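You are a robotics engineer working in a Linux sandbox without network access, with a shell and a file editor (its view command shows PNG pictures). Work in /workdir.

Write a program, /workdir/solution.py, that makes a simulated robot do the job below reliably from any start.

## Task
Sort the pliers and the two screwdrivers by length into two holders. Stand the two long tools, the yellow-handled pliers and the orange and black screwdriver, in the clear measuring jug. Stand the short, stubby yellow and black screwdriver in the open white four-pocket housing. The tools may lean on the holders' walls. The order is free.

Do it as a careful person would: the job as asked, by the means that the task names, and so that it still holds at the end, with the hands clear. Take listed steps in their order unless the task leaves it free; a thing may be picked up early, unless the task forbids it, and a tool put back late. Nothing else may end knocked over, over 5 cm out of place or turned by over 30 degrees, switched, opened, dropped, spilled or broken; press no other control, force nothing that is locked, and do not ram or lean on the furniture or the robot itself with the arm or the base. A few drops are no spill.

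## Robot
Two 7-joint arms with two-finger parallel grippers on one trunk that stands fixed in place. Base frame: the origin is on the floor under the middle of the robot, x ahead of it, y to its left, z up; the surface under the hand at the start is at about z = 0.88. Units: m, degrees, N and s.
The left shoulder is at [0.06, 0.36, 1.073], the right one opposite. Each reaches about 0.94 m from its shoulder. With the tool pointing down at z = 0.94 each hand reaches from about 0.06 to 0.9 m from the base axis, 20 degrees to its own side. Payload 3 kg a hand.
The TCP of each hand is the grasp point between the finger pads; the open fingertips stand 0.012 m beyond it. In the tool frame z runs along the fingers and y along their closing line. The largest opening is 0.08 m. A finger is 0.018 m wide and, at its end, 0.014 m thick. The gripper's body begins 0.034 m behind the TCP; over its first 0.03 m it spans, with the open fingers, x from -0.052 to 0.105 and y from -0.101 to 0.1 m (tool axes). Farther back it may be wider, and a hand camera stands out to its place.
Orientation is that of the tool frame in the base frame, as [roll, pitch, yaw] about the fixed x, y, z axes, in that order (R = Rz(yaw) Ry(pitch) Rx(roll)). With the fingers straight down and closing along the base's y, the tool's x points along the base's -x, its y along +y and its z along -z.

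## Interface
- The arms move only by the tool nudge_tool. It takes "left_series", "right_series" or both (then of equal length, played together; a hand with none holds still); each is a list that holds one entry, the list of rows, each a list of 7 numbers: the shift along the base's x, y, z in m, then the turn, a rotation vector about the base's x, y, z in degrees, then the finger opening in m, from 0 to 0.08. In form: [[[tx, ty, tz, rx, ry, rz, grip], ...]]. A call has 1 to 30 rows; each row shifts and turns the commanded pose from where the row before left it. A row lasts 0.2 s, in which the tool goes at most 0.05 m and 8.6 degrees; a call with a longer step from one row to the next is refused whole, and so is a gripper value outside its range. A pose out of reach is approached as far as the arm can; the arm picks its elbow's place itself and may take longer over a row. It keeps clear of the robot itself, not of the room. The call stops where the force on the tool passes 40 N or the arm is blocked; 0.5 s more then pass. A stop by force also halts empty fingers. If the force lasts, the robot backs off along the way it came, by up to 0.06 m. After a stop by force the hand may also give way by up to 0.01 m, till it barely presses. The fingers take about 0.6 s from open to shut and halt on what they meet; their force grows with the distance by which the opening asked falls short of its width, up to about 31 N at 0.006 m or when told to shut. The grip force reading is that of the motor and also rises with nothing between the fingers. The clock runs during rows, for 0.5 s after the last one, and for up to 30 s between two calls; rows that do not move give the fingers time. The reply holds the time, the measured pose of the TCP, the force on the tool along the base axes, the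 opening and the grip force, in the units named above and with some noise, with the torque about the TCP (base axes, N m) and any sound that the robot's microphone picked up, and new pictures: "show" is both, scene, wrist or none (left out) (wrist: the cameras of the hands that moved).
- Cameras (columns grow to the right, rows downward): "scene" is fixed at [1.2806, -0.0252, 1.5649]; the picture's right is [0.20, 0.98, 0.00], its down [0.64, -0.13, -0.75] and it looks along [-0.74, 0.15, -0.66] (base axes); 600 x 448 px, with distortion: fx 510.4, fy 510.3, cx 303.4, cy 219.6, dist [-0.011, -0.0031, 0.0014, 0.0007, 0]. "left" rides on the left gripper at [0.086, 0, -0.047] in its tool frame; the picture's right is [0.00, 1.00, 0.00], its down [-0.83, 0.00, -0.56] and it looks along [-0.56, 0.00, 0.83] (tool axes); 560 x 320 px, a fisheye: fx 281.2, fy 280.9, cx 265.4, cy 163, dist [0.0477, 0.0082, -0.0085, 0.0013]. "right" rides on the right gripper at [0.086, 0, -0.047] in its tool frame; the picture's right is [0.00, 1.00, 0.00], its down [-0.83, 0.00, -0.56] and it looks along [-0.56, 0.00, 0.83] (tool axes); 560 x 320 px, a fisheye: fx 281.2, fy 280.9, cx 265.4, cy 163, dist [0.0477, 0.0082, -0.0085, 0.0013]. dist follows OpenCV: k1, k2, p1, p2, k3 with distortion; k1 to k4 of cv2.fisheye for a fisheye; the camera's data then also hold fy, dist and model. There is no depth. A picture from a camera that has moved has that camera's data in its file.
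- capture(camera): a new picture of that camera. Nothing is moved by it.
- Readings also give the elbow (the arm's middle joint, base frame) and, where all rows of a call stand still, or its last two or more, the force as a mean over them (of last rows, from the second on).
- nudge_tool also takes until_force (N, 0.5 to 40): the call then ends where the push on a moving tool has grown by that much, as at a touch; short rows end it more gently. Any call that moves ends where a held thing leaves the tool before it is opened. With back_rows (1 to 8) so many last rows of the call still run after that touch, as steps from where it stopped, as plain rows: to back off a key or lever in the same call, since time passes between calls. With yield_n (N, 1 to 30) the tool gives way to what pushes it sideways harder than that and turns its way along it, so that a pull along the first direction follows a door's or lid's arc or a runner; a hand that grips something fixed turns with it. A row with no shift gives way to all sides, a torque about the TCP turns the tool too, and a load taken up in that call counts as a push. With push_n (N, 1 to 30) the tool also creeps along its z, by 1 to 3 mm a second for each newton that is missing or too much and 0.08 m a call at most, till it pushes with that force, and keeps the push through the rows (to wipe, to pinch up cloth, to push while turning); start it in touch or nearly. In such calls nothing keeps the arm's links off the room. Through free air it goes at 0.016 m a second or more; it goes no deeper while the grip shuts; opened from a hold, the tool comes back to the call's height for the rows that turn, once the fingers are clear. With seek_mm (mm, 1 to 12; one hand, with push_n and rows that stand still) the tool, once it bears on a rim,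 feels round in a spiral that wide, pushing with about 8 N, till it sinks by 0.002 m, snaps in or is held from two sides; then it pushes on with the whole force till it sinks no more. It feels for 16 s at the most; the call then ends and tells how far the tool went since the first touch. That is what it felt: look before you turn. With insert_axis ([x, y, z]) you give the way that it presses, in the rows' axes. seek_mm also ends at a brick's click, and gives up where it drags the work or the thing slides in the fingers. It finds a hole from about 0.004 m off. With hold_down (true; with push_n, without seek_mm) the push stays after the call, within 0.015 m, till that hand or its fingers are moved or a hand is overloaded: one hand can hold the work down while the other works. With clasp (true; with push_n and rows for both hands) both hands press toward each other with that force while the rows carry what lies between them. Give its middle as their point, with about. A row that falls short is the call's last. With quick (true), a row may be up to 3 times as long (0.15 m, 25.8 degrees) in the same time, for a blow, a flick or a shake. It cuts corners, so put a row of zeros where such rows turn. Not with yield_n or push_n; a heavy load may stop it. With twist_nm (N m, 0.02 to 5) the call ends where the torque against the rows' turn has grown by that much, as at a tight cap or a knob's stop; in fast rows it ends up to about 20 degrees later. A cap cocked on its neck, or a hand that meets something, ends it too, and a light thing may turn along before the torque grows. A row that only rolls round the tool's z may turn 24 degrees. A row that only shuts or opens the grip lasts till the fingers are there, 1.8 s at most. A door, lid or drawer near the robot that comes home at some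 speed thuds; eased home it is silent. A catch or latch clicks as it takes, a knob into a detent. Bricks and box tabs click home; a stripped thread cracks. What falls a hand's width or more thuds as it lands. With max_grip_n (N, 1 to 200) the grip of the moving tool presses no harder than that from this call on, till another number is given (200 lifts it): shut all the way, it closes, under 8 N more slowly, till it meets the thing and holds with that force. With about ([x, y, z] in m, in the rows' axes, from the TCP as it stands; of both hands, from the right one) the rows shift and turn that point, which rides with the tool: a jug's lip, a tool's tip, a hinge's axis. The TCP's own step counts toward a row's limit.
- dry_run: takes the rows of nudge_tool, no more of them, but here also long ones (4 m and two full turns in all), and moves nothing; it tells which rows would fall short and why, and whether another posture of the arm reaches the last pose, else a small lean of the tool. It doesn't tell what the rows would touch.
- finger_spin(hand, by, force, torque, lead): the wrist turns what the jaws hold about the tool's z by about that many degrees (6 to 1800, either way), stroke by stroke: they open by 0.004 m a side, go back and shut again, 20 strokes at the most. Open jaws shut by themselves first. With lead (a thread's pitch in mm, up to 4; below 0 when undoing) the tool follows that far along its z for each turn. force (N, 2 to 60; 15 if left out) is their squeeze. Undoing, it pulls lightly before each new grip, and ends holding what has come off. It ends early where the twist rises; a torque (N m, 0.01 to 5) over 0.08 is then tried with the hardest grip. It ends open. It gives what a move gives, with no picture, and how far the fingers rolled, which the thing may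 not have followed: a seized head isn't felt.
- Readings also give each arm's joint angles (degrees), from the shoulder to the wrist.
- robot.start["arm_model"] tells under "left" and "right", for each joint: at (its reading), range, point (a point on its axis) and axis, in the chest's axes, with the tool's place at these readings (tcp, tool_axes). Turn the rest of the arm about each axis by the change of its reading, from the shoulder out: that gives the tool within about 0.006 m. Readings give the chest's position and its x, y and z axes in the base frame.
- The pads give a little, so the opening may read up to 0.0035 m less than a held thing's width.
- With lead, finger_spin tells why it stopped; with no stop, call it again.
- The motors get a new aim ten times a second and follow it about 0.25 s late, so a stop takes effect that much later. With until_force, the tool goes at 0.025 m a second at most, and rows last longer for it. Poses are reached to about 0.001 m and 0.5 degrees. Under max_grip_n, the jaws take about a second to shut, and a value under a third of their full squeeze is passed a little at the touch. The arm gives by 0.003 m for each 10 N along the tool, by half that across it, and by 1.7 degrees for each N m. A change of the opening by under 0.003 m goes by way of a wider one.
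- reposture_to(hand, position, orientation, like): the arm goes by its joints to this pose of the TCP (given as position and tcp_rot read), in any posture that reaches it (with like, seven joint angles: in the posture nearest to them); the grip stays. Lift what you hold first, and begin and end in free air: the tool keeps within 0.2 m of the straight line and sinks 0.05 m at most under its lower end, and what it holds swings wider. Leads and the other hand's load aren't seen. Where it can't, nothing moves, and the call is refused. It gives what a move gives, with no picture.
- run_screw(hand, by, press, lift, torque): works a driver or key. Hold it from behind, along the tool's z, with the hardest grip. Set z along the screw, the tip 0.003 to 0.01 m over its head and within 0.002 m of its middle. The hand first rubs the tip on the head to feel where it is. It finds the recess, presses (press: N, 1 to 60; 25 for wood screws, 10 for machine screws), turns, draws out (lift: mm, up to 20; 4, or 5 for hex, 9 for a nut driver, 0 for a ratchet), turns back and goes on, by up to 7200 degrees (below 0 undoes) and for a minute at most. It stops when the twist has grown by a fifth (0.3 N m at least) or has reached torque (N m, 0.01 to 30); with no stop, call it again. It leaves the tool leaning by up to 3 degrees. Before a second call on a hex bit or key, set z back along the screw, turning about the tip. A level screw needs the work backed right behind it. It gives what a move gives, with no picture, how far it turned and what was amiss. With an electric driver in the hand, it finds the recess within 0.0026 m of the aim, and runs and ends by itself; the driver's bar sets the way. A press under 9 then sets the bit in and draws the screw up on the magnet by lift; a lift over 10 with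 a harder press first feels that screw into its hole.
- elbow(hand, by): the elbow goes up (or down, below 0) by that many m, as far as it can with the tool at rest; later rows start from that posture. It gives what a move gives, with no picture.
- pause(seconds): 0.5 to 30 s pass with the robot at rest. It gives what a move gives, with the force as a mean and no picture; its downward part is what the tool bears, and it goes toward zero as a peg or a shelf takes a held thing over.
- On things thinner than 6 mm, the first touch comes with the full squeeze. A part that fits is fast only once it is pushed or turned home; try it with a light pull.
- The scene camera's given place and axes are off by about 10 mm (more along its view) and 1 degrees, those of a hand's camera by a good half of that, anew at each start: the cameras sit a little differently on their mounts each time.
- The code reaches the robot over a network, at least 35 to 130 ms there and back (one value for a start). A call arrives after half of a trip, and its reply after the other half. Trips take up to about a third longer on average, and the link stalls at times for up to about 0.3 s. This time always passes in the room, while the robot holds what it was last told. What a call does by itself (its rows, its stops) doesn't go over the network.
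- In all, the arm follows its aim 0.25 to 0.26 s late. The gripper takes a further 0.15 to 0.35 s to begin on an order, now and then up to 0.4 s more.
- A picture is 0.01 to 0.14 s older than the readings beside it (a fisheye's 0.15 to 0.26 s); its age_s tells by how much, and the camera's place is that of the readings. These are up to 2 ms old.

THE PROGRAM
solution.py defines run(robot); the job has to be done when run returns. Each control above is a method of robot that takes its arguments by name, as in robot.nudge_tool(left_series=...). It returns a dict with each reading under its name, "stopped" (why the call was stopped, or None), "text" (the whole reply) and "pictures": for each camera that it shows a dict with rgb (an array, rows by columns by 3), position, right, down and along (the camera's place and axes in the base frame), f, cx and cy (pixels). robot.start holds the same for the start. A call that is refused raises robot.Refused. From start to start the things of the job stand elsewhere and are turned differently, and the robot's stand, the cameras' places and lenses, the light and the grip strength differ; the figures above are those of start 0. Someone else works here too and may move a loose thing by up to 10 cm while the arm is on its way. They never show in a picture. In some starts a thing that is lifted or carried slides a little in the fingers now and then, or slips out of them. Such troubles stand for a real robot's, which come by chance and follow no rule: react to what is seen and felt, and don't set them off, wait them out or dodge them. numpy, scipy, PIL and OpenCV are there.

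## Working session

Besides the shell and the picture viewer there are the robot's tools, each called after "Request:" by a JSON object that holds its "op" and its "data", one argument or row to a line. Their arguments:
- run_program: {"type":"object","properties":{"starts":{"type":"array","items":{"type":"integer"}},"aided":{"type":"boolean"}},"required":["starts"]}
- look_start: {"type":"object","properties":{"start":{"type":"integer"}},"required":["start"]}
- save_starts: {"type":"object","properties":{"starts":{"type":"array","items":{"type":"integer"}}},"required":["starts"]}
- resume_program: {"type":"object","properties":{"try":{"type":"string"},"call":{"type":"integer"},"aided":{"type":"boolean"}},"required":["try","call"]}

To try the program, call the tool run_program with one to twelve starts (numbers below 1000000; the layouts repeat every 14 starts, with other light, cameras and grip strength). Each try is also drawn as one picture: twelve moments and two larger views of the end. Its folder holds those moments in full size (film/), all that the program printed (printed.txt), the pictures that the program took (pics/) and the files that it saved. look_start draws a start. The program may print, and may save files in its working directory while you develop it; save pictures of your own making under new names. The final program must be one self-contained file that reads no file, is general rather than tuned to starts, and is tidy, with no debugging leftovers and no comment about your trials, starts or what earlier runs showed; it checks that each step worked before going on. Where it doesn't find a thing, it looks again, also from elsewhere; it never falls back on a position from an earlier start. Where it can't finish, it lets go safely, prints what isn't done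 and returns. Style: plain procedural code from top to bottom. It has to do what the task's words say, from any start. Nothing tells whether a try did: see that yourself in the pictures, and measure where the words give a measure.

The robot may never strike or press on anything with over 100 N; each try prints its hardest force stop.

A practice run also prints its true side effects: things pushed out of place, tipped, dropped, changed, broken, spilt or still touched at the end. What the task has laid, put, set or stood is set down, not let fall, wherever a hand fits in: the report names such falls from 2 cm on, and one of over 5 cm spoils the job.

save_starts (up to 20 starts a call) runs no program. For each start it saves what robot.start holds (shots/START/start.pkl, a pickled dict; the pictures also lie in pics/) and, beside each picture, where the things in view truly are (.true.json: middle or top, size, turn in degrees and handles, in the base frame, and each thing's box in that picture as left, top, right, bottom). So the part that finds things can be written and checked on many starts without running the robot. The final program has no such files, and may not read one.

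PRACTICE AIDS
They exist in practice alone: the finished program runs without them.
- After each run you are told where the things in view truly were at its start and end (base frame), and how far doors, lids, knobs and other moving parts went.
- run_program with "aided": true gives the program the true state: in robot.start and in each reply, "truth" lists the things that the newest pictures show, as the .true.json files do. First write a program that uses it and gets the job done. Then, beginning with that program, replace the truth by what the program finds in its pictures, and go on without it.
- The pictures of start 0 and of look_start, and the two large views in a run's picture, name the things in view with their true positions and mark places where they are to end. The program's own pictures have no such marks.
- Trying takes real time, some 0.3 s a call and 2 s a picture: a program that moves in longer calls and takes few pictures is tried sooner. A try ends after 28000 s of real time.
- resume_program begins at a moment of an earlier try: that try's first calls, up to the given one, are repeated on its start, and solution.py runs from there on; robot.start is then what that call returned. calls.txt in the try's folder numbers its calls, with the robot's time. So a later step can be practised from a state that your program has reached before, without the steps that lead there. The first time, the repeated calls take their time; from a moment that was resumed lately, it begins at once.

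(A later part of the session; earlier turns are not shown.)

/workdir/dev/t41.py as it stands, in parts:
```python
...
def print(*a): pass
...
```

Request:
{"op": "run_program", "data": {
  "starts": [193,194,195,196,197,198,199,200,201,202,203,204],
  "aided": false
}}

```text
start 193: the program ran to its end; ended at 452 s after 275 calls; force stops 0; side effects: none; picture: runs/054_start193/film.png
truly, at the start (base frame, m): pliers middle [0.613, -0.321, 0.888], turned 7.0 degrees; jug top [0.77, 0.15, 0.884], turned 90.0 degrees; cross screwdriver middle [0.554, 0.278, 0.895], turned 106.0 degrees; stubby screwdriver middle [0.573, -0.026, 0.896], turned 62.0 degrees; housing top [0.745, -0.025, 0.884], turned -156.0 degrees; measuring jug middle [0.77, 0.165, 0.952], turned 90.0 degrees; knurled terminal nut middle [0.804, 0.3, 0.946], turned -87.0 degrees; knurled terminal nut middle [0.855, -0.329, 0.946], turned -94.0 degrees; knurled terminal nut middle [0.865, -0.19, 0.946], turned -94.0 degrees; battery module middle [0.86, -0.26, 0.913], turned -94.0 degrees; battery module middle [0.8, 0.37, 0.913], turned -87.0 degrees; knurled terminal nut middle [0.796, 0.44, 0.946], turned -87.0 degrees; module housing middle [0.745, -0.025, 0.905], turned -156.0 degrees; sponge middle [0.8, -0.475, 0.896]
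truly, at the end (base frame, m): pliers middle [0.751, 0.146, 0.965], turned -6.0 degrees; jug top [0.77, 0.149, 0.884], turned 90.0 degrees; cross screwdriver middle [0.766, 0.176, 0.984], turned -121.0 degrees; stubby screwdriver middle [0.811, 0.001, 0.931], turned -120.0 degrees; housing top [0.745, -0.025, 0.884], turned -156.0 degrees
truly, parts that move: test button slides from 0 (shut) to 3 (open) mm: -0 at the start, -0 to -0 on the way, -0 at the end; emergency stop button slides from 0 (shut) to 8 (open) mm: 0 at the start, 0 to 0 on the way, 0 at the end; reset button slides from 0 (shut) to 3 (open) mm: -0 at the start, -0 to -0 on the way, -0 at the end; probe switch turns from 0 (shut) to 90 (open) degrees: 0 at the start, 0 to 0 on the way, 0 at the end; test range dial turns from 0 (shut) to 90 (open) degrees: 0 at the start, 0 to 0 on the way, 0 at the end; tester power switch turns from 0 (shut) to 90 (open) degrees: 90 at the start, 90 to 90 on the way, 90 at the end; right clamp arm turns from 0 (shut) to 85 (open) degrees: 0 at the start, 0 to 0 on the way, 0 at the end; air shut-off valve turns from 0 (shut) to 90 (open) degrees: 90 at the start, 90 to 90 on the way, 90 at the end
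Not seen where expected: the pliers.
Done: stand the stubby screwdriver in the housing.
Done: stand the pliers in the jug.
Done: stand the long screwdriver in the jug.

start 194: the program ran to its end; ended at 415 s after 250 calls; force stops 0; side effects: none; picture: runs/054_start194/film.png
truly, at the start (base frame, m): pliers middle [0.68, -0.234, 0.888], turned 172.0 degrees; jug top [0.81, 0.178, 0.884], turned 3.0 degrees; cross screwdriver middle [0.549, 0.184, 0.895], turned -148.0 degrees; stubby screwdriver middle [0.59, 0.049, 0.896], turned -41.0 degrees; housing top [0.732, -0.033, 0.884], turned 74.0 degrees; module housing middle [0.732, -0.033, 0.905], turned 74.0 degrees; knurled terminal nut middle [0.865, -0.14, 0.946], turned -94.0 degrees; knurled terminal nut middle [0.855, -0.279, 0.946], turned -94.0 degrees; battery module middle [0.86, -0.21, 0.913], turned -94.0 degrees; measuring jug middle [0.825, 0.179, 0.952], turned 3.0 degrees; knurled terminal nut middle [0.804, 0.35, 0.946], turned -87.0 degrees; sponge middle [0.8, -0.425, 0.896]
truly, at the end (base frame, m): pliers middle [0.826, 0.183, 0.965], turned -167.0 degrees; jug top [0.811, 0.177, 0.884], turned 4.0 degrees; cross screwdriver middle [0.803, 0.171, 0.974], turned 95.0 degrees; stubby screwdriver middle [0.748, 0.035, 0.931], turned -130.0 degrees; housing top [0.732, -0.033, 0.884], turned 74.0 degrees
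truly, parts that move: emergency stop button slides from 0 (shut) to 8 (open) mm: 0 at the start, 0 to 0 on the way, 0 at the end; reset button slides from 0 (shut) to 3 (open) mm: -0 at the start, -0 to -0 on the way, -0 at the end; test button slides from 0 (shut) to 3 (open) mm: -0 at the start, -0 to -0 on the way, -0 at the end; probe switch turns from 0 (shut) to 90 (open) degrees: 0 at the start, 0 to 0 on the way, 0 at the end; test range dial turns from 0 (shut) to 90 (open) degrees: 0 at the start, 0 to 0 on the way, 0 at the end; air shut-off valve turns from 0 (shut) to 90 (open) degrees: 90 at the start, 90 to 90 on the way, 90 at the end; tester power switch turns from 0 (shut) to 90 (open) degrees: 90 at the start, 90 to 90 on the way, 90 at the end; right clamp arm turns from 0 (shut) to 85 (open) degrees: 0 at the start, 0 to 0 on the way, 0 at the end
Not seen where expected: the stubby screwdriver.
Done: stand the stubby screwdriver in the housing.
Done: stand the pliers in the jug.
Done: stand the long screwdriver in the jug.

start 195: the program ran to its end; ended at 425 s after 256 calls; force stops 0; side effects: none; picture: runs/054_start195/film.png
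truly, at the start (base frame, m): pliers middle [0.648, -0.145, 0.888], turned 79.0 degrees; jug top [0.889, 0.148, 0.884], turned -14.0 degrees; cross screwdriver middle [0.646, 0.358, 0.895], turned -101.0 degrees; stubby screwdriver middle [0.604, 0.182, 0.896], turned 48.0 degrees; housing top [0.75, -0.07, 0.884], turned 90.0 degrees; knurled terminal nut middle [0.804, 0.3, 0.946], turned -87.0 degrees; knurled terminal nut middle [0.796, 0.44, 0.946], turned -87.0 degrees; battery module middle [0.8, 0.37, 0.913], turned -87.0 degrees; module housing middle [0.75, -0.07, 0.905], turned 90.0 degrees; knurled terminal nut middle [0.865, -0.19, 0.946], turned -94.0 degrees; measuring jug middle [0.903, 0.144, 0.952], turned -14.0 degrees; knurled terminal nut middle [0.855, -0.33, 0.946], turned -94.0 degrees; battery module middle [0.86, -0.26, 0.913], turned -94.0 degrees; test range dial middle [0.97, 0.345, 0.93], turned to 0.0 degrees (shut 0.0, open 90.0); probe switch middle [0.97, 0.265, 0.93], turned to 0.0 degrees (shut 0.0, open 90.0)
truly, at the end (base frame, m): pliers middle [0.883, 0.165, 0.965], turned -34.0 degrees; jug top [0.889, 0.147, 0.884], turned -14.0 degrees; cross screwdriver middle [0.86, 0.158, 0.977], turned -12.0 degrees; stubby screwdriver middle [0.75, -0.143, 0.931], turned 133.0 degrees; housing top [0.75, -0.07, 0.884], turned 90.0 degrees
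truly, parts that move: test range dial turns from 0 (shut) to 90 (open) degrees: 0 at the start, 0 to 0 on the way, 0 at the end; probe switch turns from 0 (shut) to 90 (open) degrees: 0 at the start, 0 to 0 on the way, 0 at the end; emergency stop button slides from 0 (shut) to 8 (open) mm: 0 at the start, 0 to 0 on the way, 0 at the end; test button slides from 0 (shut) to 3 (open) mm: -0 at the start, -0 to -0 on the way, -0 at the end; reset button slides from 0 (shut) to 3 (open) mm: -0 at the start, -0 to -0 on the way, -0 at the end; tester power switch turns from 0 (shut) to 90 (open) degrees: 90 at the start, 90 to 90 on the way, 90 at the end; right clamp arm turns from 0 (shut) to 85 (open) degrees: 0 at the start, 0 to 0 on the way, 0 at the end; sprung test pins slides from 0 (shut) to 8 (open) mm: -0 at the start, -0 to -0 on the way, -0 at the end
Not seen where expected: the long screwdriver.
Done: stand the stubby screwdriver in the housing.
Done: stand the pliers in the jug.
Done: stand the long screwdriver in the jug.

start 196: the program ran to its end; ended at 375 s after 233 calls; force stops 0; side effects: none; picture: runs/054_start196/film.png
truly, at the start (base frame, m): pliers middle [0.649, -0.206, 0.888], turned -163.0 degrees; jug top [0.705, 0.215, 0.884], turned -63.0 degrees; cross screwdriver middle [0.639, 0.454, 0.895], turned 136.0 degrees; stubby screwdriver middle [0.529, 0.132, 0.896], turned -35.0 degrees; housing top [0.789, 0.041, 0.884], turned 178.0 degrees; measuring jug middle [0.712, 0.202, 0.952], turned -63.0 degrees; module housing middle [0.789, 0.041, 0.905], turned 178.0 degrees; knurled terminal nut middle [0.804, 0.35, 0.946], turned -87.0 degrees; knurled terminal nut middle [0.865, -0.14, 0.946],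 turned -94.0 degrees; battery module middle [0.8, 0.42, 0.913], turned -87.0 degrees; knurled terminal nut middle [0.796, 0.49, 0.946], turned -87.0 degrees; battery module middle [0.86, -0.21, 0.913], turned -94.0 degrees; knurled terminal nut middle [0.855, -0.28, 0.946], turned -94.0 degrees
truly, at the end (base frame, m): pliers middle [0.713, 0.24, 0.967], turned -133.0 degrees; jug top [0.705, 0.215, 0.884], turned -63.0 degrees; cross screwdriver middle [0.711, 0.2, 0.976], turned -170.0 degrees; stubby screwdriver middle [0.708, 0.043, 0.931], turned -162.0 degrees; housing top [0.789, 0.041, 0.884], turned 178.0 degrees
truly, parts that move: emergency stop button slides from 0 (shut) to 8 (open) mm: 0 at the start, 0 to 0 on the way, 0 at the end; reset button slides from 0 (shut) to 3 (open) mm: -0 at the start, -0 to -0 on the way, -0 at the end; test button slides from 0 (shut) to 3 (open) mm: -0 at the start, -0 to -0 on the way, -0 at the end; probe switch turns from 0 (shut) to 90 (open) degrees: 0 at the start, 0 to 0 on the way, 0 at the end; test range dial turns from 0 (shut) to 90 (open) degrees: 0 at the start, 0 to 0 on the way, 0 at the end; tester power switch turns from 0 (shut) to 90 (open) degrees: 90 at the start, 90 to 90 on the way, 90 at the end; right clamp arm turns from 0 (shut) to 85 (open) degrees: 0 at the start, 0 to 0 on the way, 0 at the end; charge start button slides from 0 (shut) to 3 (open) mm: -0 at the start, -0 to -0 on the way, -0 at the end
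Done: stand the stubby screwdriver in the housing.
Done: stand the pliers in the jug.
Done: stand the long screwdriver in the jug.

start 197: the program ran to its end; ended at 547 s after 326 calls; force stops 0; side effects: none; picture: runs/054_start197/film.png
truly, at the start (base frame, m): pliers middle [0.565, -0.123, 0.888], turned -110.0 degrees; jug top [0.77, 0.1, 0.884], turned 90.0 degrees; cross screwdriver middle [0.575, 0.291, 0.895], turned -3.0 degrees; stubby screwdriver middle [0.556, 0.12, 0.896], turned -29.0 degrees; housing top [0.742, -0.088, 0.884], turned 127.0 degrees; module housing middle [0.742, -0.088, 0.905], turned 127.0 degrees; measuring jug middle [0.77, 0.115, 0.952], turned 90.0 degrees; knurled terminal nut middle [0.865, -0.24, 0.946], turned -94.0 degrees; knurled terminal nut middle [0.804, 0.25, 0.946], turned -87.0 degrees; knurled terminal nut middle [0.796, 0.39, 0.946], turned -87.0 degrees; battery module middle [0.8, 0.32, 0.913], turned -87.0 degrees; battery module middle [0.86, -0.31, 0.913], turned -94.0 degrees; knurled terminal nut middle [0.855, -0.379, 0.946], turned -94.0 degrees
truly, at the end (base frame, m): pliers middle [0.775, 0.122, 0.967], turned -137.0 degrees; jug top [0.77, 0.1, 0.884], turned 90.0 degrees; cross screwdriver middle [0.741, 0.088, 0.983], turned 4.0 degrees; stubby screwdriver middle [0.694, -0.031, 0.931], turned -138.0 degrees; housing top [0.742, -0.088, 0.884], turned 127.0 degrees
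truly, parts that move: emergency stop button slides from 0 (shut) to 8 (open) mm: 0 at the start, 0 to 0 on the way, 0 at the end; test button slides from 0 (shut) to 3 (open) mm: -0 at the start, -0 to -0 on the way, -0 at the end; reset button slides from 0 (shut) to 3 (open) mm: -0 at the start, -0 to -0 on the way, -0 at the end; probe switch turns from 0 (shut) to 90 (open) degrees: 0 at the start, 0 to 0 on the way, 0 at the end; test range dial turns from 0 (shut) to 90 (open) degrees: 0 at the start, 0 to 0 on the way, 0 at the end; tester power switch turns from 0 (shut) to 90 (open) degrees: 90 at the start, 90 to 90 on the way, 90 at the end; right clamp arm turns from 0 (shut) to 85 (open) degrees: 0 at the start, 0 to 0 on the way, 0 at the end; air shut-off valve turns from 0 (shut) to 90 (open) degrees: 90 at the start, 90 to 90 on the way, 90 at the end
Slipped out of the left hand: the stubby screwdriver.
Shifted in the fingers: the pliers.
Slipped out of the left hand: the long screwdriver.
Done: stand the stubby screwdriver in the housing.
Done: stand the pliers in the jug.
Done: stand the long screwdriver in the jug.

start 198: the program ran to its end; ended at 739 s after 438 calls; force stops 0; side effects: none; picture: runs/054_start198/film.png
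truly, at the start (base frame, m): pliers middle [0.688, -0.217, 0.888], turned -114.0 degrees; jug top [0.82, 0.1, 0.884], turned 90.0 degrees; cross screwdriver middle [0.61, 0.308, 0.895], turned 104.0 degrees; stubby screwdriver middle [0.663, 0.149, 0.896], turned -17.0 degrees; housing top [0.915, -0.06, 0.884], turned -167.0 degrees; knurled terminal nut middle [0.915, -0.24, 0.946], turned -94.0 degrees; knurled terminal nut middle [0.905, -0.38, 0.946], turned -94.0 degrees; battery module middle [0.91, -0.31, 0.913], turned -94.0 degrees; module housing middle [0.915, -0.06, 0.905], turned -167.0 degrees; knurled terminal nut middle [0.854, 0.25, 0.946], turned -87.0 degrees; knurled terminal nut middle [0.846, 0.39, 0.946], turned -87.0 degrees; measuring jug middle [0.82, 0.115, 0.952], turned 90.0 degrees; battery module middle [0.85, 0.32, 0.913], turned -87.0 degrees; sponge middle [0.85, -0.525, 0.896]
truly, at the end (base frame, m): pliers middle [0.801, 0.106, 0.965], turned 17.0 degrees; jug top [0.818, 0.097, 0.884], turned 89.0 degrees; cross screwdriver middle [0.798, 0.082, 0.985], turned 87.0 degrees; stubby screwdriver middle [0.84, -0.079, 0.931], turned -148.0 degrees; housing top [0.915, -0.06, 0.884], turned -167.0 degrees
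truly, parts that move: test button slides from 0 (shut) to 3 (open) mm: -0 at the start, -0 to -0 on the way, -0 at the end; reset button slides from 0 (shut) to 3 (open) mm: -0 at the start, -0 to -0 on the way, -0 at the end; emergency stop button slides from 0 (shut) to 8 (open) mm: 0 at the start, 0 to 0 on the way, 0 at the end; probe switch turns from 0 (shut) to 90 (open) degrees: 0 at the start, 0 to 0 on the way, 0 at the end; test range dial turns from 0 (shut) to 90 (open) degrees: 0 at the start, 0 to 0 on the way, 0 at the end; tester power switch turns from 0 (shut) to 90 (open) degrees: 90 at the start, 90 to 90 on the way, 90 at the end; right clamp arm turns from 0 (shut) to 85 (open) degrees: 0 at the start, 0 to 0 on the way, 0 at the end
Not seen where expected: the stubby screwdriver.
Slipped out of the right hand: the stubby screwdriver.
Shifted in the fingers: the stubby screwdriver.
The long screwdriver did not go into the jug as expected.
Done: stand the stubby screwdriver in the housing.
Done: stand the pliers in the jug.
Done: stand the long screwdriver in the jug.

start 199: the program ran to its end; ended at 890 s after 510 calls; force stops 0; side effects: none; picture: runs/054_start199/film.png
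truly, at the start (base frame, m): pliers middle [0.666, -0.25, 0.888], turned 145.0 degrees; jug top [0.936, 0.188, 0.884], turned 154.0 degrees; cross screwdriver middle [0.674, 0.38, 0.895], turned -10.0 degrees; stubby screwdriver middle [0.644, 0.157, 0.896], turned 19.0 degrees; housing top [0.829, 0.032, 0.884], turned 177.0 degrees; knurled terminal nut middle [0.854, 0.35, 0.946], turned -87.0 degrees; battery module middle [0.85, 0.42, 0.913], turned -87.0 degrees; knurled terminal nut middle [0.846, 0.49, 0.946], turned -87.0 degrees; measuring jug middle [0.923, 0.195, 0.952], turned 154.0 degrees; module housing middle [0.829, 0.032, 0.905], turned 177.0 degrees
truly, at the end (base frame, m): pliers middle [0.928, 0.201, 0.963], turned -28.0 degrees; jug top [0.933, 0.188, 0.884], turned 151.0 degrees; cross screwdriver middle [0.901, 0.187, 0.983], turned -12.0 degrees; stubby screwdriver middle [0.749, 0.037, 0.931], turned 152.0 degrees; housing top [0.829, 0.032, 0.884], turned 177.0 degrees
truly, parts that move: emergency stop button slides from 0 (shut) to 8 (open) mm: 0 at the start, 0 to 0 on the way, 0 at the end; reset button slides from 0 (shut) to 3 (open) mm: -0 at the start, -0 to -0 on the way, -0 at the end; test button slides from 0 (shut) to 3 (open) mm: -0 at the start, -0 to -0 on the way, -0 at the end; probe switch turns from 0 (shut) to 90 (open) degrees: 0 at the start, 0 to 0 on the way, 0 at the end; test range dial turns from 0 (shut) to 90 (open) degrees: 0 at the start, 0 to 0 on the way, 0 at the end; tester power switch turns from 0 (shut) to 90 (open) degrees: 90 at the start, 90 to 90 on the way, 90 at the end; right clamp arm turns from 0 (shut) to 85 (open) degrees: 0 at the start, 0 to 0 on the way, 0 at the end; air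 shut-off valve turns from 0 (shut) to 90 (open) degrees: 90 at the start, 90 to 90 on the way, 90 at the end
Slipped out of the right hand: the pliers.
Slipped out of the left hand: the pliers.
Slipped out of the left hand: the pliers.
Slipped out of the left hand: the long screwdriver.
Slipped out of the left hand: the long screwdriver.
Done: stand the stubby screwdriver in the housing.
Done: stand the pliers in the jug.
Done: stand the long screwdriver in the jug.

start 200: the program ran to its end; ended at 654 s after 360 calls; force stops 0; side effects: none; picture: runs/054_start200/film.png
truly, at the start (base frame, m): pliers middle [0.618, -0.169, 0.888], turned 90.0 degrees; jug top [0.765, 0.124, 0.884], turned 42.0 degrees; cross screwdriver middle [0.577, 0.367, 0.895], turned -24.0 degrees; stubby screwdriver middle [0.566, 0.041, 0.896], turned 176.0 degrees; housing top [0.735, -0.104, 0.884], turned -72.0 degrees; module housing middle [0.735, -0.104, 0.905], turned -72.0 degrees; measuring jug middle [0.776, 0.134, 0.952], turned 42.0 degrees; knurled terminal nut middle [0.804, 0.35, 0.946], turned -87.0 degrees; knurled terminal nut middle [0.865, -0.14, 0.946], turned -94.0 degrees; knurled terminal nut middle [0.855, -0.28, 0.946], turned -94.0 degrees; battery module middle [0.86, -0.21, 0.913], turned -94.0 degrees; battery module middle [0.8, 0.42, 0.913], turned -87.0 degrees; knurled terminal nut middle [0.796, 0.49, 0.946], turned -87.0 degrees
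truly, at the end (base frame, m): pliers middle [0.778, 0.112, 0.965], turned 145.0 degrees; jug top [0.765, 0.123, 0.884], turned 44.0 degrees; cross screwdriver middle [0.782, 0.146, 0.985], turned -117.0 degrees; stubby screwdriver middle [0.707, -0.033, 0.931], turned -171.0 degrees; housing top [0.735, -0.104, 0.884], turned -72.0 degrees
truly, parts that move: emergency stop button slides from 0 (shut) to 8 (open) mm: 0 at the start, 0 to 0 on the way, 0 at the end; reset button slides from 0 (shut) to 3 (open) mm: -0 at the start, -0 to -0 on the way, -0 at the end; test button slides from 0 (shut) to 3 (open) mm: -0 at the start, -0 to -0 on the way, -0 at the end; probe switch turns from 0 (shut) to 90 (open) degrees: 0 at the start, 0 to 0 on the way, 0 at the end; test range dial turns from 0 (shut) to 90 (open) degrees: 0 at the start, 0 to 0 on the way, 0 at the end; tester power switch turns from 0 (shut) to 90 (open) degrees: 90 at the start, 90 to 90 on the way, 90 at the end; right clamp arm turns from 0 (shut) to 85 (open) degrees: 0 at the start, 0 to 0 on the way, 0 at the end; sprung test pins slides from 0 (shut) to 8 (open) mm: -0 at the start, -0 to -0 on the way, -0 at the end
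Slipped out of the right hand: the stubby screwdriver.
Not seen where expected: the pliers.
Slipped out of the left hand: the pliers.
Done: stand the stubby screwdriver in the housing.
Done: stand the pliers in the jug.
Done: stand the long screwdriver in the jug.

start 201: the program ran to its end; ended at 637 s after 368 calls; force stops 0; side effects: none; picture: runs/054_start201/film.png
truly, at the start (base frame, m): pliers middle [0.508, -0.065, 0.888], turned -130.0 degrees; jug top [0.678, 0.129, 0.884], turned -4.0 degrees; cross screwdriver middle [0.545, 0.419, 0.895], turned -8.0 degrees; stubby screwdriver middle [0.468, 0.146, 0.896], turned -12.0 degrees; housing top [0.755, -0.005, 0.884], turned -176.0 degrees; knurled terminal nut middle [0.815, -0.19, 0.946], turned -94.0 degrees; module housing middle [0.755, -0.005, 0.905], turned -176.0 degrees; battery module middle [0.81, -0.26, 0.913], turned -94.0 degrees; measuring jug middle [0.693, 0.128, 0.952], turned -4.0 degrees; knurled terminal nut middle [0.805, -0.33, 0.946], turned -94.0 degrees; knurled terminal nut middle [0.754, 0.3, 0.946], turned -87.0 degrees; knurled terminal nut middle [0.746, 0.44, 0.946], turned -87.0 degrees; battery module middle [0.75, 0.37, 0.913], turned -87.0 degrees; sponge middle [0.75, -0.475, 0.896]
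truly, at the end (base frame, m): pliers middle [0.683, 0.103, 0.968], turned 88.0 degrees; jug top [0.678, 0.129, 0.884], turned -4.0 degrees; cross screwdriver middle [0.684, 0.13, 0.973], turned -159.0 degrees; stubby screwdriver middle [0.676, -0.012, 0.931], turned -153.0 degrees; housing top [0.755, -0.005, 0.884], turned -176.0 degrees
truly, parts that move: emergency stop button slides from 0 (shut) to 8 (open) mm: 0 at the start, 0 to 0 on the way, 0 at the end; test button slides from 0 (shut) to 3 (open) mm: -0 at the start, -0 to -0 on the way, -0 at the end; reset button slides from 0 (shut) to 3 (open) mm: -0 at the start, -0 to -0 on the way, -0 at the end; probe switch turns from 0 (shut) to 90 (open) degrees: 0 at the start, 0 to 0 on the way, 0 at the end; test range dial turns from 0 (shut) to 90 (open) degrees: 0 at the start, 0 to 0 on the way, 0 at the end; tester power switch turns from 0 (shut) to 90 (open) degrees: 90 at the start, 90 to 90 on the way, 90 at the end; air shut-off valve turns from 0 (shut) to 90 (open) degrees: 90 at the start, 90 to 90 on the way, 90 at the end; charge start button slides from 0 (shut) to 3 (open) mm: -0 at the start, -0 to -0 on the way, -0 at the end
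Not seen where expected: the stubby screwdriver.
Slipped out of the right hand: the pliers.
Done: stand the stubby screwdriver in the housing.
Done: stand the pliers in the jug.
Done: stand the long screwdriver in the jug.

start 202: the program ran to its end; ended at 303 s after 186 calls; force stops 0; side effects: none; picture: runs/054_start202/film.png
truly, at the start (base frame, m): pliers middle [0.578, -0.327, 0.888], turned 132.0 degrees; jug top [0.79, 0.108, 0.884], turned -42.0 degrees; cross screwdriver middle [0.58, 0.28, 0.895], turned 53.0 degrees; stubby screwdriver middle [0.512, -0.059, 0.896], turned 63.0 degrees; housing top [0.731, -0.113, 0.884], turned 170.0 degrees; module housing middle [0.731, -0.113, 0.905], turned 170.0 degrees; knurled terminal nut middle [0.865, -0.24, 0.946], turned -94.0 degrees; knurled terminal nut middle [0.804, 0.25, 0.946], turned -87.0 degrees; battery module middle [0.86, -0.31, 0.913], turned -94.0 degrees; measuring jug middle [0.801, 0.098, 0.952], turned -42.0 degrees; knurled terminal nut middle [0.855, -0.379, 0.946], turned -94.0 degrees; battery module middle [0.8, 0.32, 0.913], turned -87.0 degrees; knurled terminal nut middle [0.796, 0.39, 0.946], turned -87.0 degrees; sponge middle [0.8, -0.525, 0.896]
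truly, at the end (base frame, m): pliers middle [0.768, 0.115, 0.965], turned 41.0 degrees; jug top [0.789, 0.108, 0.884], turned -41.0 degrees; cross screwdriver middle [0.8, 0.135, 0.981], turned -89.0 degrees; stubby screwdriver middle [0.798, -0.128, 0.931], turned -156.0 degrees; housing top [0.731, -0.113, 0.884], turned 170.0 degrees
truly, parts that move: emergency stop button slides from 0 (shut) to 8 (open) mm: 0 at the start, 0 to 0 on the way, 0 at the end; test button slides from 0 (shut) to 3 (open) mm: -0 at the start, -0 to -0 on the way, -0 at the end; reset button slides from 0 (shut) to 3 (open) mm: -0 at the start, -0 to -0 on the way, -0 at the end; probe switch turns from 0 (shut) to 90 (open) degrees: 0 at the start, 0 to 0 on the way, 0 at the end; test range dial turns from 0 (shut) to 90 (open) degrees: 0 at the start, 0 to 0 on the way, 0 at the end; tester power switch turns from 0 (shut) to 90 (open) degrees: 90 at the start, 90 to 90 on the way, 90 at the end; right clamp arm turns from 0 (shut) to 85 (open) degrees: 0 at the start, 0 to 0 on the way, 0 at the end; air shut-off valve turns from 0 (shut) to 90 (open) degrees: 90 at the start, 90 to 90 on the way, 90 at the end
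Done: stand the stubby screwdriver in the housing.
Done: stand the pliers in the jug.
Done: stand the long screwdriver in the jug.

start 203: the program ran to its end; ended at 790 s after 449 calls; force stops 0; side effects: none; picture: runs/054_start203/film.png
truly, at the start (base frame, m): pliers middle [0.648, -0.255, 0.888], turned 138.0 degrees; jug top [0.778, 0.143, 0.884], turned -113.0 degrees; cross screwdriver middle [0.598, 0.326, 0.895], turned -102.0 degrees; stubby screwdriver middle [0.482, 0.088, 0.896], turned 111.0 degrees; housing top [0.811, -0.057, 0.884], turned 11.0 degrees; knurled terminal nut middle [0.754, 0.3, 0.946], turned -87.0 degrees; knurled terminal nut middle [0.815, -0.19, 0.946], turned -94.0 degrees; measuring jug middle [0.772, 0.13, 0.952], turned -113.0 degrees; module housing middle [0.811, -0.057, 0.905], turned 11.0 degrees; battery module middle [0.81, -0.26, 0.913], turned -94.0 degrees; battery module middle [0.75, 0.37, 0.913], turned -87.0 degrees; knurled terminal nut middle [0.805, -0.33, 0.946], turned -94.0 degrees; knurled terminal nut middle [0.746, 0.44, 0.946], turned -87.0 degrees
truly, at the end (base frame, m): pliers middle [0.803, 0.144, 0.968], turned 151.0 degrees; jug top [0.777, 0.143, 0.884], turned -113.0 degrees; cross screwdriver middle [0.761, 0.122, 0.983], turned 97.0 degrees; stubby screwdriver middle [0.74, -0.068, 0.931], turned 37.0 degrees; housing top [0.811, -0.057, 0.884], turned 11.0 degrees
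truly, parts that move: emergency stop button slides from 0 (shut) to 8 (open) mm: 0 at the start, 0 to 0 on the way, 0 at the end; test button slides from 0 (shut) to 3 (open) mm: -0 at the start, -0 to -0 on the way, -0 at the end; reset button slides from 0 (shut) to 3 (open) mm: -0 at the start, -0 to -0 on the way, -0 at the end; probe switch turns from 0 (shut) to 90 (open) degrees: 0 at the start, 0 to 0 on the way, 0 at the end; test range dial turns from 0 (shut) to 90 (open) degrees: 0 at the start, 0 to 0 on the way, 0 at the end; tester power switch turns from 0 (shut) to 90 (open) degrees: 90 at the start, 90 to 90 on the way, 90 at the end; charge start button slides from 0 (shut) to 3 (open) mm: -0 at the start, -0 to -0 on the way, -0 at the end; test probe slides from 0 (shut) to 35 (open) mm: -0 at the start, -0 to -0 on the way, -0 at the end
Slipped out of the right hand: the stubby screwdriver.
Slipped out of the right hand: the stubby screwdriver.
Slipped out of the left hand: the stubby screwdriver.
Slipped out of the left hand: the stubby screwdriver.
Done: stand the stubby screwdriver in the housing.
Done: stand the pliers in the jug.
Done: stand the long screwdriver in the jug.

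start 204: the program ran to its end; ended at 454 s after 278 calls; force stops 0; side effects: none; picture: runs/054_start204/film.png
truly, at the start (base frame, m): pliers middle [0.66, -0.362, 0.888], turned -134.0 degrees; jug top [0.72, 0.092, 0.884], turned 107.0 degrees; cross screwdriver middle [0.57, 0.288, 0.895], turned 0.0 degrees; stubby screwdriver middle [0.566, -0.013, 0.896], turned -150.0 degrees; housing top [0.847, -0.108, 0.884], turned -14.0 degrees; measuring jug middle [0.716, 0.106, 0.952], turned 107.0 degrees; knurled terminal nut middle [0.804, 0.25, 0.946], turned -87.0 degrees; battery module middle [0.8, 0.32, 0.913], turned -87.0 degrees; knurled terminal nut middle [0.796, 0.39, 0.946], turned -87.0 degrees; reset button middle [1.018, 0.237, 1.044], slid to -0.0 (shut 0.0, open 0.003); probe switch middle [0.97, 0.215, 0.93], turned to 0.0 degrees (shut 0.0, open 90.0); emergency stop button middle [1.04, 0.18, 1.07], slid to 0.0 (shut 0.0, open 0.008); test range dial middle [0.97, 0.295, 0.93], turned to 0.0 degrees (shut 0.0, open 90.0); test button middle [0.976, 0.157, 0.93], slid to -0.0 (shut 0.0, open 0.003); tester power switch middle [0.97, 0.375, 0.93], turned to 90.0 degrees (shut 0.0, open 90.0); knurled terminal nut middle [0.865, -0.24, 0.946], turned -94.0 degrees
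truly, at the end (base frame, m): pliers middle [0.736, 0.108, 0.966], turned -124.0 degrees; jug top [0.721, 0.092, 0.884], turned 108.0 degrees; cross screwdriver middle [0.692, 0.101, 0.982], turned -2.0 degrees; stubby screwdriver middle [0.77, -0.091, 0.931], turned -163.0 degrees; housing top [0.847, -0.108, 0.884], turned -14.0 degrees
truly, parts that move: reset button slides from 0 (shut) to 3 (open) mm: -0 at the start, -0 to -0 on the way, -0 at the end; probe switch turns from 0 (shut) to 90 (open) degrees: 0 at the start, 0 to 0 on the way, 0 at the end; emergency stop button slides from 0 (shut) to 8 (open) mm: 0 at the start, 0 to 0 on the way, 0 at the end; test range dial turns from 0 (shut) to 90 (open) degrees: 0 at the start, 0 to 0 on the way, 0 at the end; test button slides from 0 (shut) to 3 (open) mm: -0 at the start, -0 to -0 on the way, -0 at the end; tester power switch turns from 0 (shut) to 90 (open) degrees: 90 at the start, 90 to 90 on the way, 90 at the end; right clamp arm turns from 0 (shut) to 85 (open) degrees: 0 at the start, 0 to 0 on the way, 0 at the end
Not seen where expected: the stubby screwdriver.
Done: stand the stubby screwdriver in the housing.
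Done: stand the pliers in the jug.
Done: stand the long screwdriver in the jug.
```

Request:
{"op": "run_program", "data": {
  "starts": [205,206],
  "aided": false
}}

```text
start 205: the program ran to its end; ended at 342 s after 208 calls; force stops 0; side effects: none; picture: runs/055_start205/film.png
truly, at the start (base frame, m): pliers middle [0.602, -0.236, 0.888], turned 7.0 degrees; jug top [0.839, 0.152, 0.884], turned 92.0 degrees; cross screwdriver middle [0.474, 0.242, 0.895], turned 77.0 degrees; stubby screwdriver middle [0.502, -0.07, 0.896], turned 47.0 degrees; housing top [0.739, -0.04, 0.884], turned -152.0 degrees; knurled terminal nut middle [0.754, 0.3, 0.946], turned -87.0 degrees; knurled terminal nut middle [0.815, -0.19, 0.946], turned -94.0 degrees; battery module middle [0.75, 0.37, 0.913], turned -87.0 degrees; measuring jug middle [0.838, 0.167, 0.952], turned 92.0 degrees; knurled terminal nut middle [0.805, -0.33, 0.946], turned -94.0 degrees; module housing middle [0.739, -0.04, 0.905], turned -152.0 degrees; knurled terminal nut middle [0.746, 0.44, 0.946], turned -87.0 degrees; battery module middle [0.81, -0.26, 0.913], turned -94.0 degrees
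truly, at the end (base frame, m): pliers middle [0.853, 0.161, 0.965], turned -146.0 degrees; jug top [0.84, 0.152, 0.884], turned 93.0 degrees; cross screwdriver middle [0.812, 0.161, 0.981], turned -8.0 degrees; stubby screwdriver middle [0.672, -0.076, 0.931], turned 178.0 degrees; housing top [0.739, -0.04, 0.884], turned -152.0 degrees
truly, parts that move: emergency stop button slides from 0 (shut) to 8 (open) mm: 0 at the start, 0 to 0 on the way, 0 at the end; test button slides from 0 (shut) to 3 (open) mm: -0 at the start, -0 to -0 on the way, -0 at the end; reset button slides from 0 (shut) to 3 (open) mm: -0 at the start, -0 to -0 on the way, -0 at the end; probe switch turns from 0 (shut) to 90 (open) degrees: 0 at the start, 0 to 0 on the way, 0 at the end; test range dial turns from 0 (shut) to 90 (open) degrees: 0 at the start, 0 to 0 on the way, 0 at the end; tester power switch turns from 0 (shut) to 90 (open) degrees: 90 at the start, 90 to 90 on the way, 90 at the end; charge start button slides from 0 (shut) to 3 (open) mm: -0 at the start, -0 to -0 on the way, -0 at the end; test probe slides from 0 (shut) to 35 (open) mm: -0 at the start, -0 to -0 on the way, -0 at the end
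Done: stand the stubby screwdriver in the housing.
Done: stand the pliers in the jug.
Done: stand the long screwdriver in the jug.

start 206: the program ran to its end; ended at 814 s after 469 calls; force stops 0; side effects: none; picture: runs/055_start206/film.png
truly, at the start (base frame, m): pliers middle [0.561, -0.111, 0.888], turned -60.0 degrees; jug top [0.641, 0.124, 0.884], turned -84.0 degrees; cross screwdriver middle [0.589, 0.338, 0.895], turned 146.0 degrees; stubby screwdriver middle [0.492, 0.118, 0.896], turned -115.0 degrees; housing top [0.85, 0.072, 0.884], turned -79.0 degrees; knurled terminal nut middle [0.815, -0.19, 0.946], turned -94.0 degrees; measuring jug middle [0.642, 0.11, 0.952], turned -84.0 degrees; battery module middle [0.81, -0.26, 0.913], turned -94.0 degrees; knurled terminal nut middle [0.805, -0.33, 0.946], turned -94.0 degrees; knurled terminal nut middle [0.754, 0.3, 0.946], turned -87.0 degrees; battery module middle [0.75, 0.37, 0.913], turned -87.0 degrees; knurled terminal nut middle [0.746, 0.44, 0.946], turned -87.0 degrees; module housing middle [0.85, 0.072, 0.905], turned -79.0 degrees; sponge middle [0.75, -0.475, 0.896]
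truly, at the end (base frame, m): pliers middle [0.644, 0.142, 0.963], turned -121.0 degrees; jug top [0.642, 0.125, 0.884], turned -84.0 degrees; cross screwdriver middle [0.665, 0.136, 0.984], turned -173.0 degrees; stubby screwdriver middle [0.861, -0.004, 0.931], turned -139.0 degrees; housing top [0.85, 0.072, 0.884], turned -79.0 degrees
truly, parts that move: emergency stop button slides from 0 (shut) to 8 (open) mm: 0 at the start, 0 to 0 on the way, 0 at the end; test button slides from 0 (shut) to 3 (open) mm: -0 at the start, -0 to -0 on the way, -0 at the end; reset button slides from 0 (shut) to 3 (open) mm: -0 at the start, -0 to -0 on the way, -0 at the end; probe switch turns from 0 (shut) to 90 (open) degrees: 0 at the start, 0 to 0 on the way, 0 at the end; test range dial turns from 0 (shut) to 90 (open) degrees: 0 at the start, 0 to 0 on the way, 0 at the end; tester power switch turns from 0 (shut) to 90 (open) degrees: 90 at the start, 90 to 90 on the way, 90 at the end; air shut-off valve turns from 0 (shut) to 90 (open) degrees: 90 at the start, 90 to 90 on the way, 90 at the end; charge start button slides from 0 (shut) to 3 (open) mm: -0 at the start, -0 to -0 on the way, -0 at the end
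Slipped out of the right hand: the stubby screwdriver.
Slipped out of the right hand: the stubby screwdriver.
Slipped out of the right hand: the stubby screwdriver.
Slipped out of the right hand: the stubby screwdriver.
Done: stand the stubby screwdriver in the housing.
Done: stand the pliers in the jug.
Done: stand the long screwdriver in the jug.
```

View /workdir/runs/054_start198/film.png

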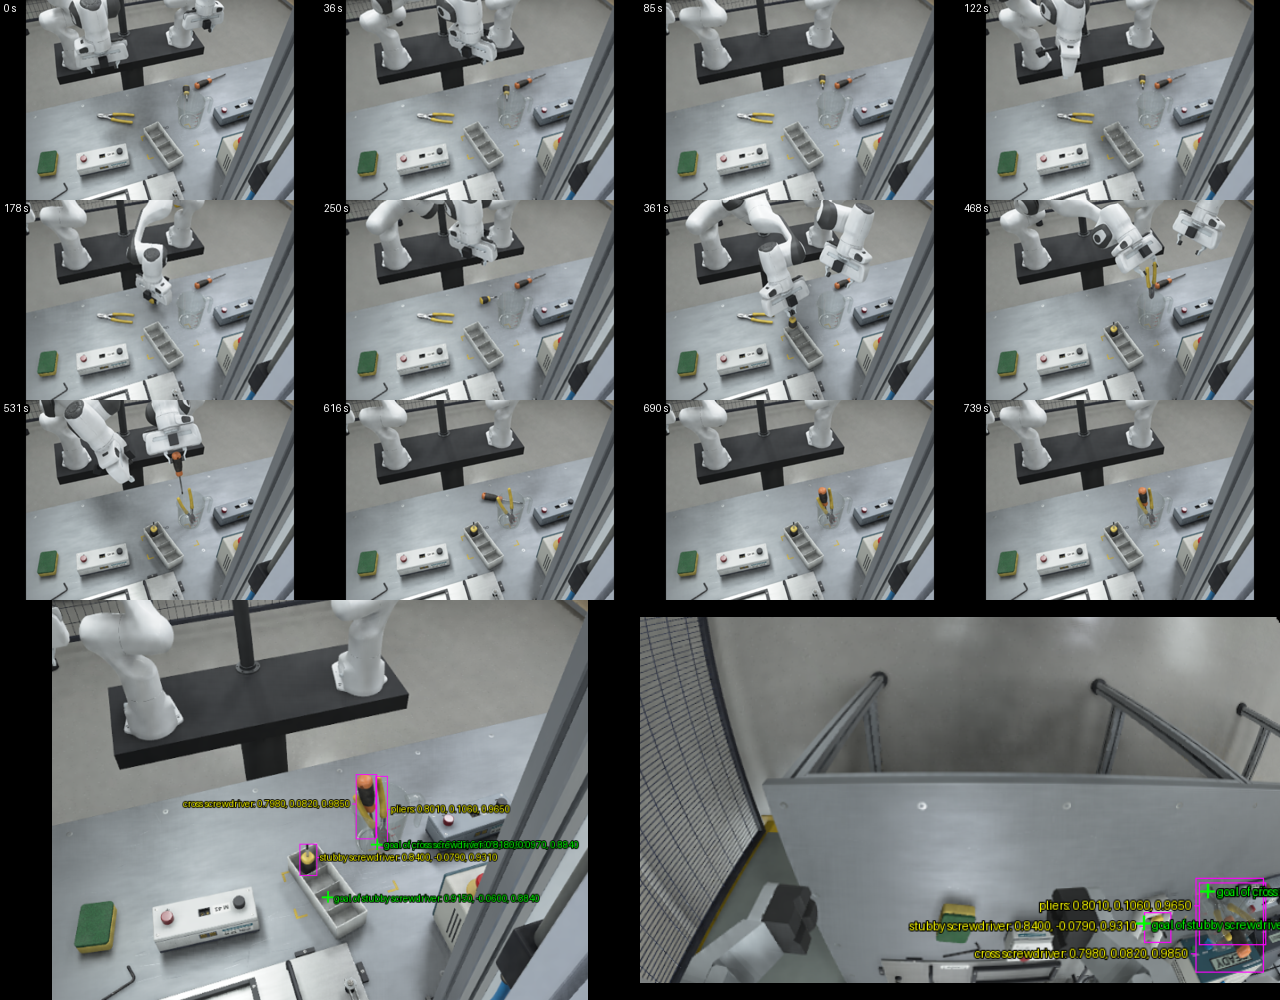

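```bash
cd /workdir && md5sum solution.py dev/final_candidate_2.py runs/054_start193/solution.py runs/055_start206/solution.py; grep -nc "trace\|truth\|open(\|pickle\|sleep" solution.py; echo "--- slips"; grep -c "Slipped" runs/05[45]_start*/printed.txt | grep -v ":0"; cat runs/05[45]_start*/printed.txt | sed 's/ of the .* hand//' | sort | uniq -c
echo "--- lowerings into a holder (two looks with three cameras in a row) per try"
python3 - <<'E'
import glob
for d in sorted(glob.glob('runs/05[45]_start*')):
    calls=[l.split()[3] for l in open(d+'/calls.txt') if len(l.split())>3]
    t=[i for i in range(len(calls)-2) if calls[i:i+3]==['capture']*3]
    print(d[5:],sum(1 for a,b in zip(t,t[1:]) if set(calls[a+3:b])=={'nudge_tool'}),end=' | ')
E
```

```text
321a7d413e462061bd5f4a267f06373c  solution.py
321a7d413e462061bd5f4a267f06373c  dev/final_candidate_2.py
321a7d413e462061bd5f4a267f06373c  runs/054_start193/solution.py
321a7d413e462061bd5f4a267f06373c  runs/055_start206/solution.py
0
--- slips
runs/054_start197/printed.txt:2
runs/054_start198/printed.txt:1
runs/054_start199/printed.txt:5
runs/054_start200/printed.txt:2
runs/054_start201/printed.txt:1
runs/054_start203/printed.txt:4
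runs/055_start206/printed.txt:4
     14 Done: stand the long screwdriver in the jug.
     14 Done: stand the pliers in the jug.
     14 Done: stand the stubby screwdriver in the housing.
      1 Not seen where expected: the long screwdriver.
      2 Not seen where expected: the pliers.
      4 Not seen where expected: the stubby screwdriver.
      1 Shifted in the fingers: the pliers.
      1 Shifted in the fingers: the stubby screwdriver.
      3 Slipped out: the long screwdriver.
      5 Slipped out: the pliers.
     11 Slipped out: the stubby screwdriver.
      1 The long screwdriver did not go into the jug as expected.
--- lowerings into a holder (two looks with three cameras in a row) per try
054_start193 3 | 054_start194 3 | 054_start195 3 | 054_start196 3 | 054_start197 3 | 054_start198 3 | 054_start199 3 | 054_start200 3 | 054_start201 3 | 054_start202 3 | 054_start203 3 | 054_start204 3 | 055_start205 3 | 055_start206 3 | 
```

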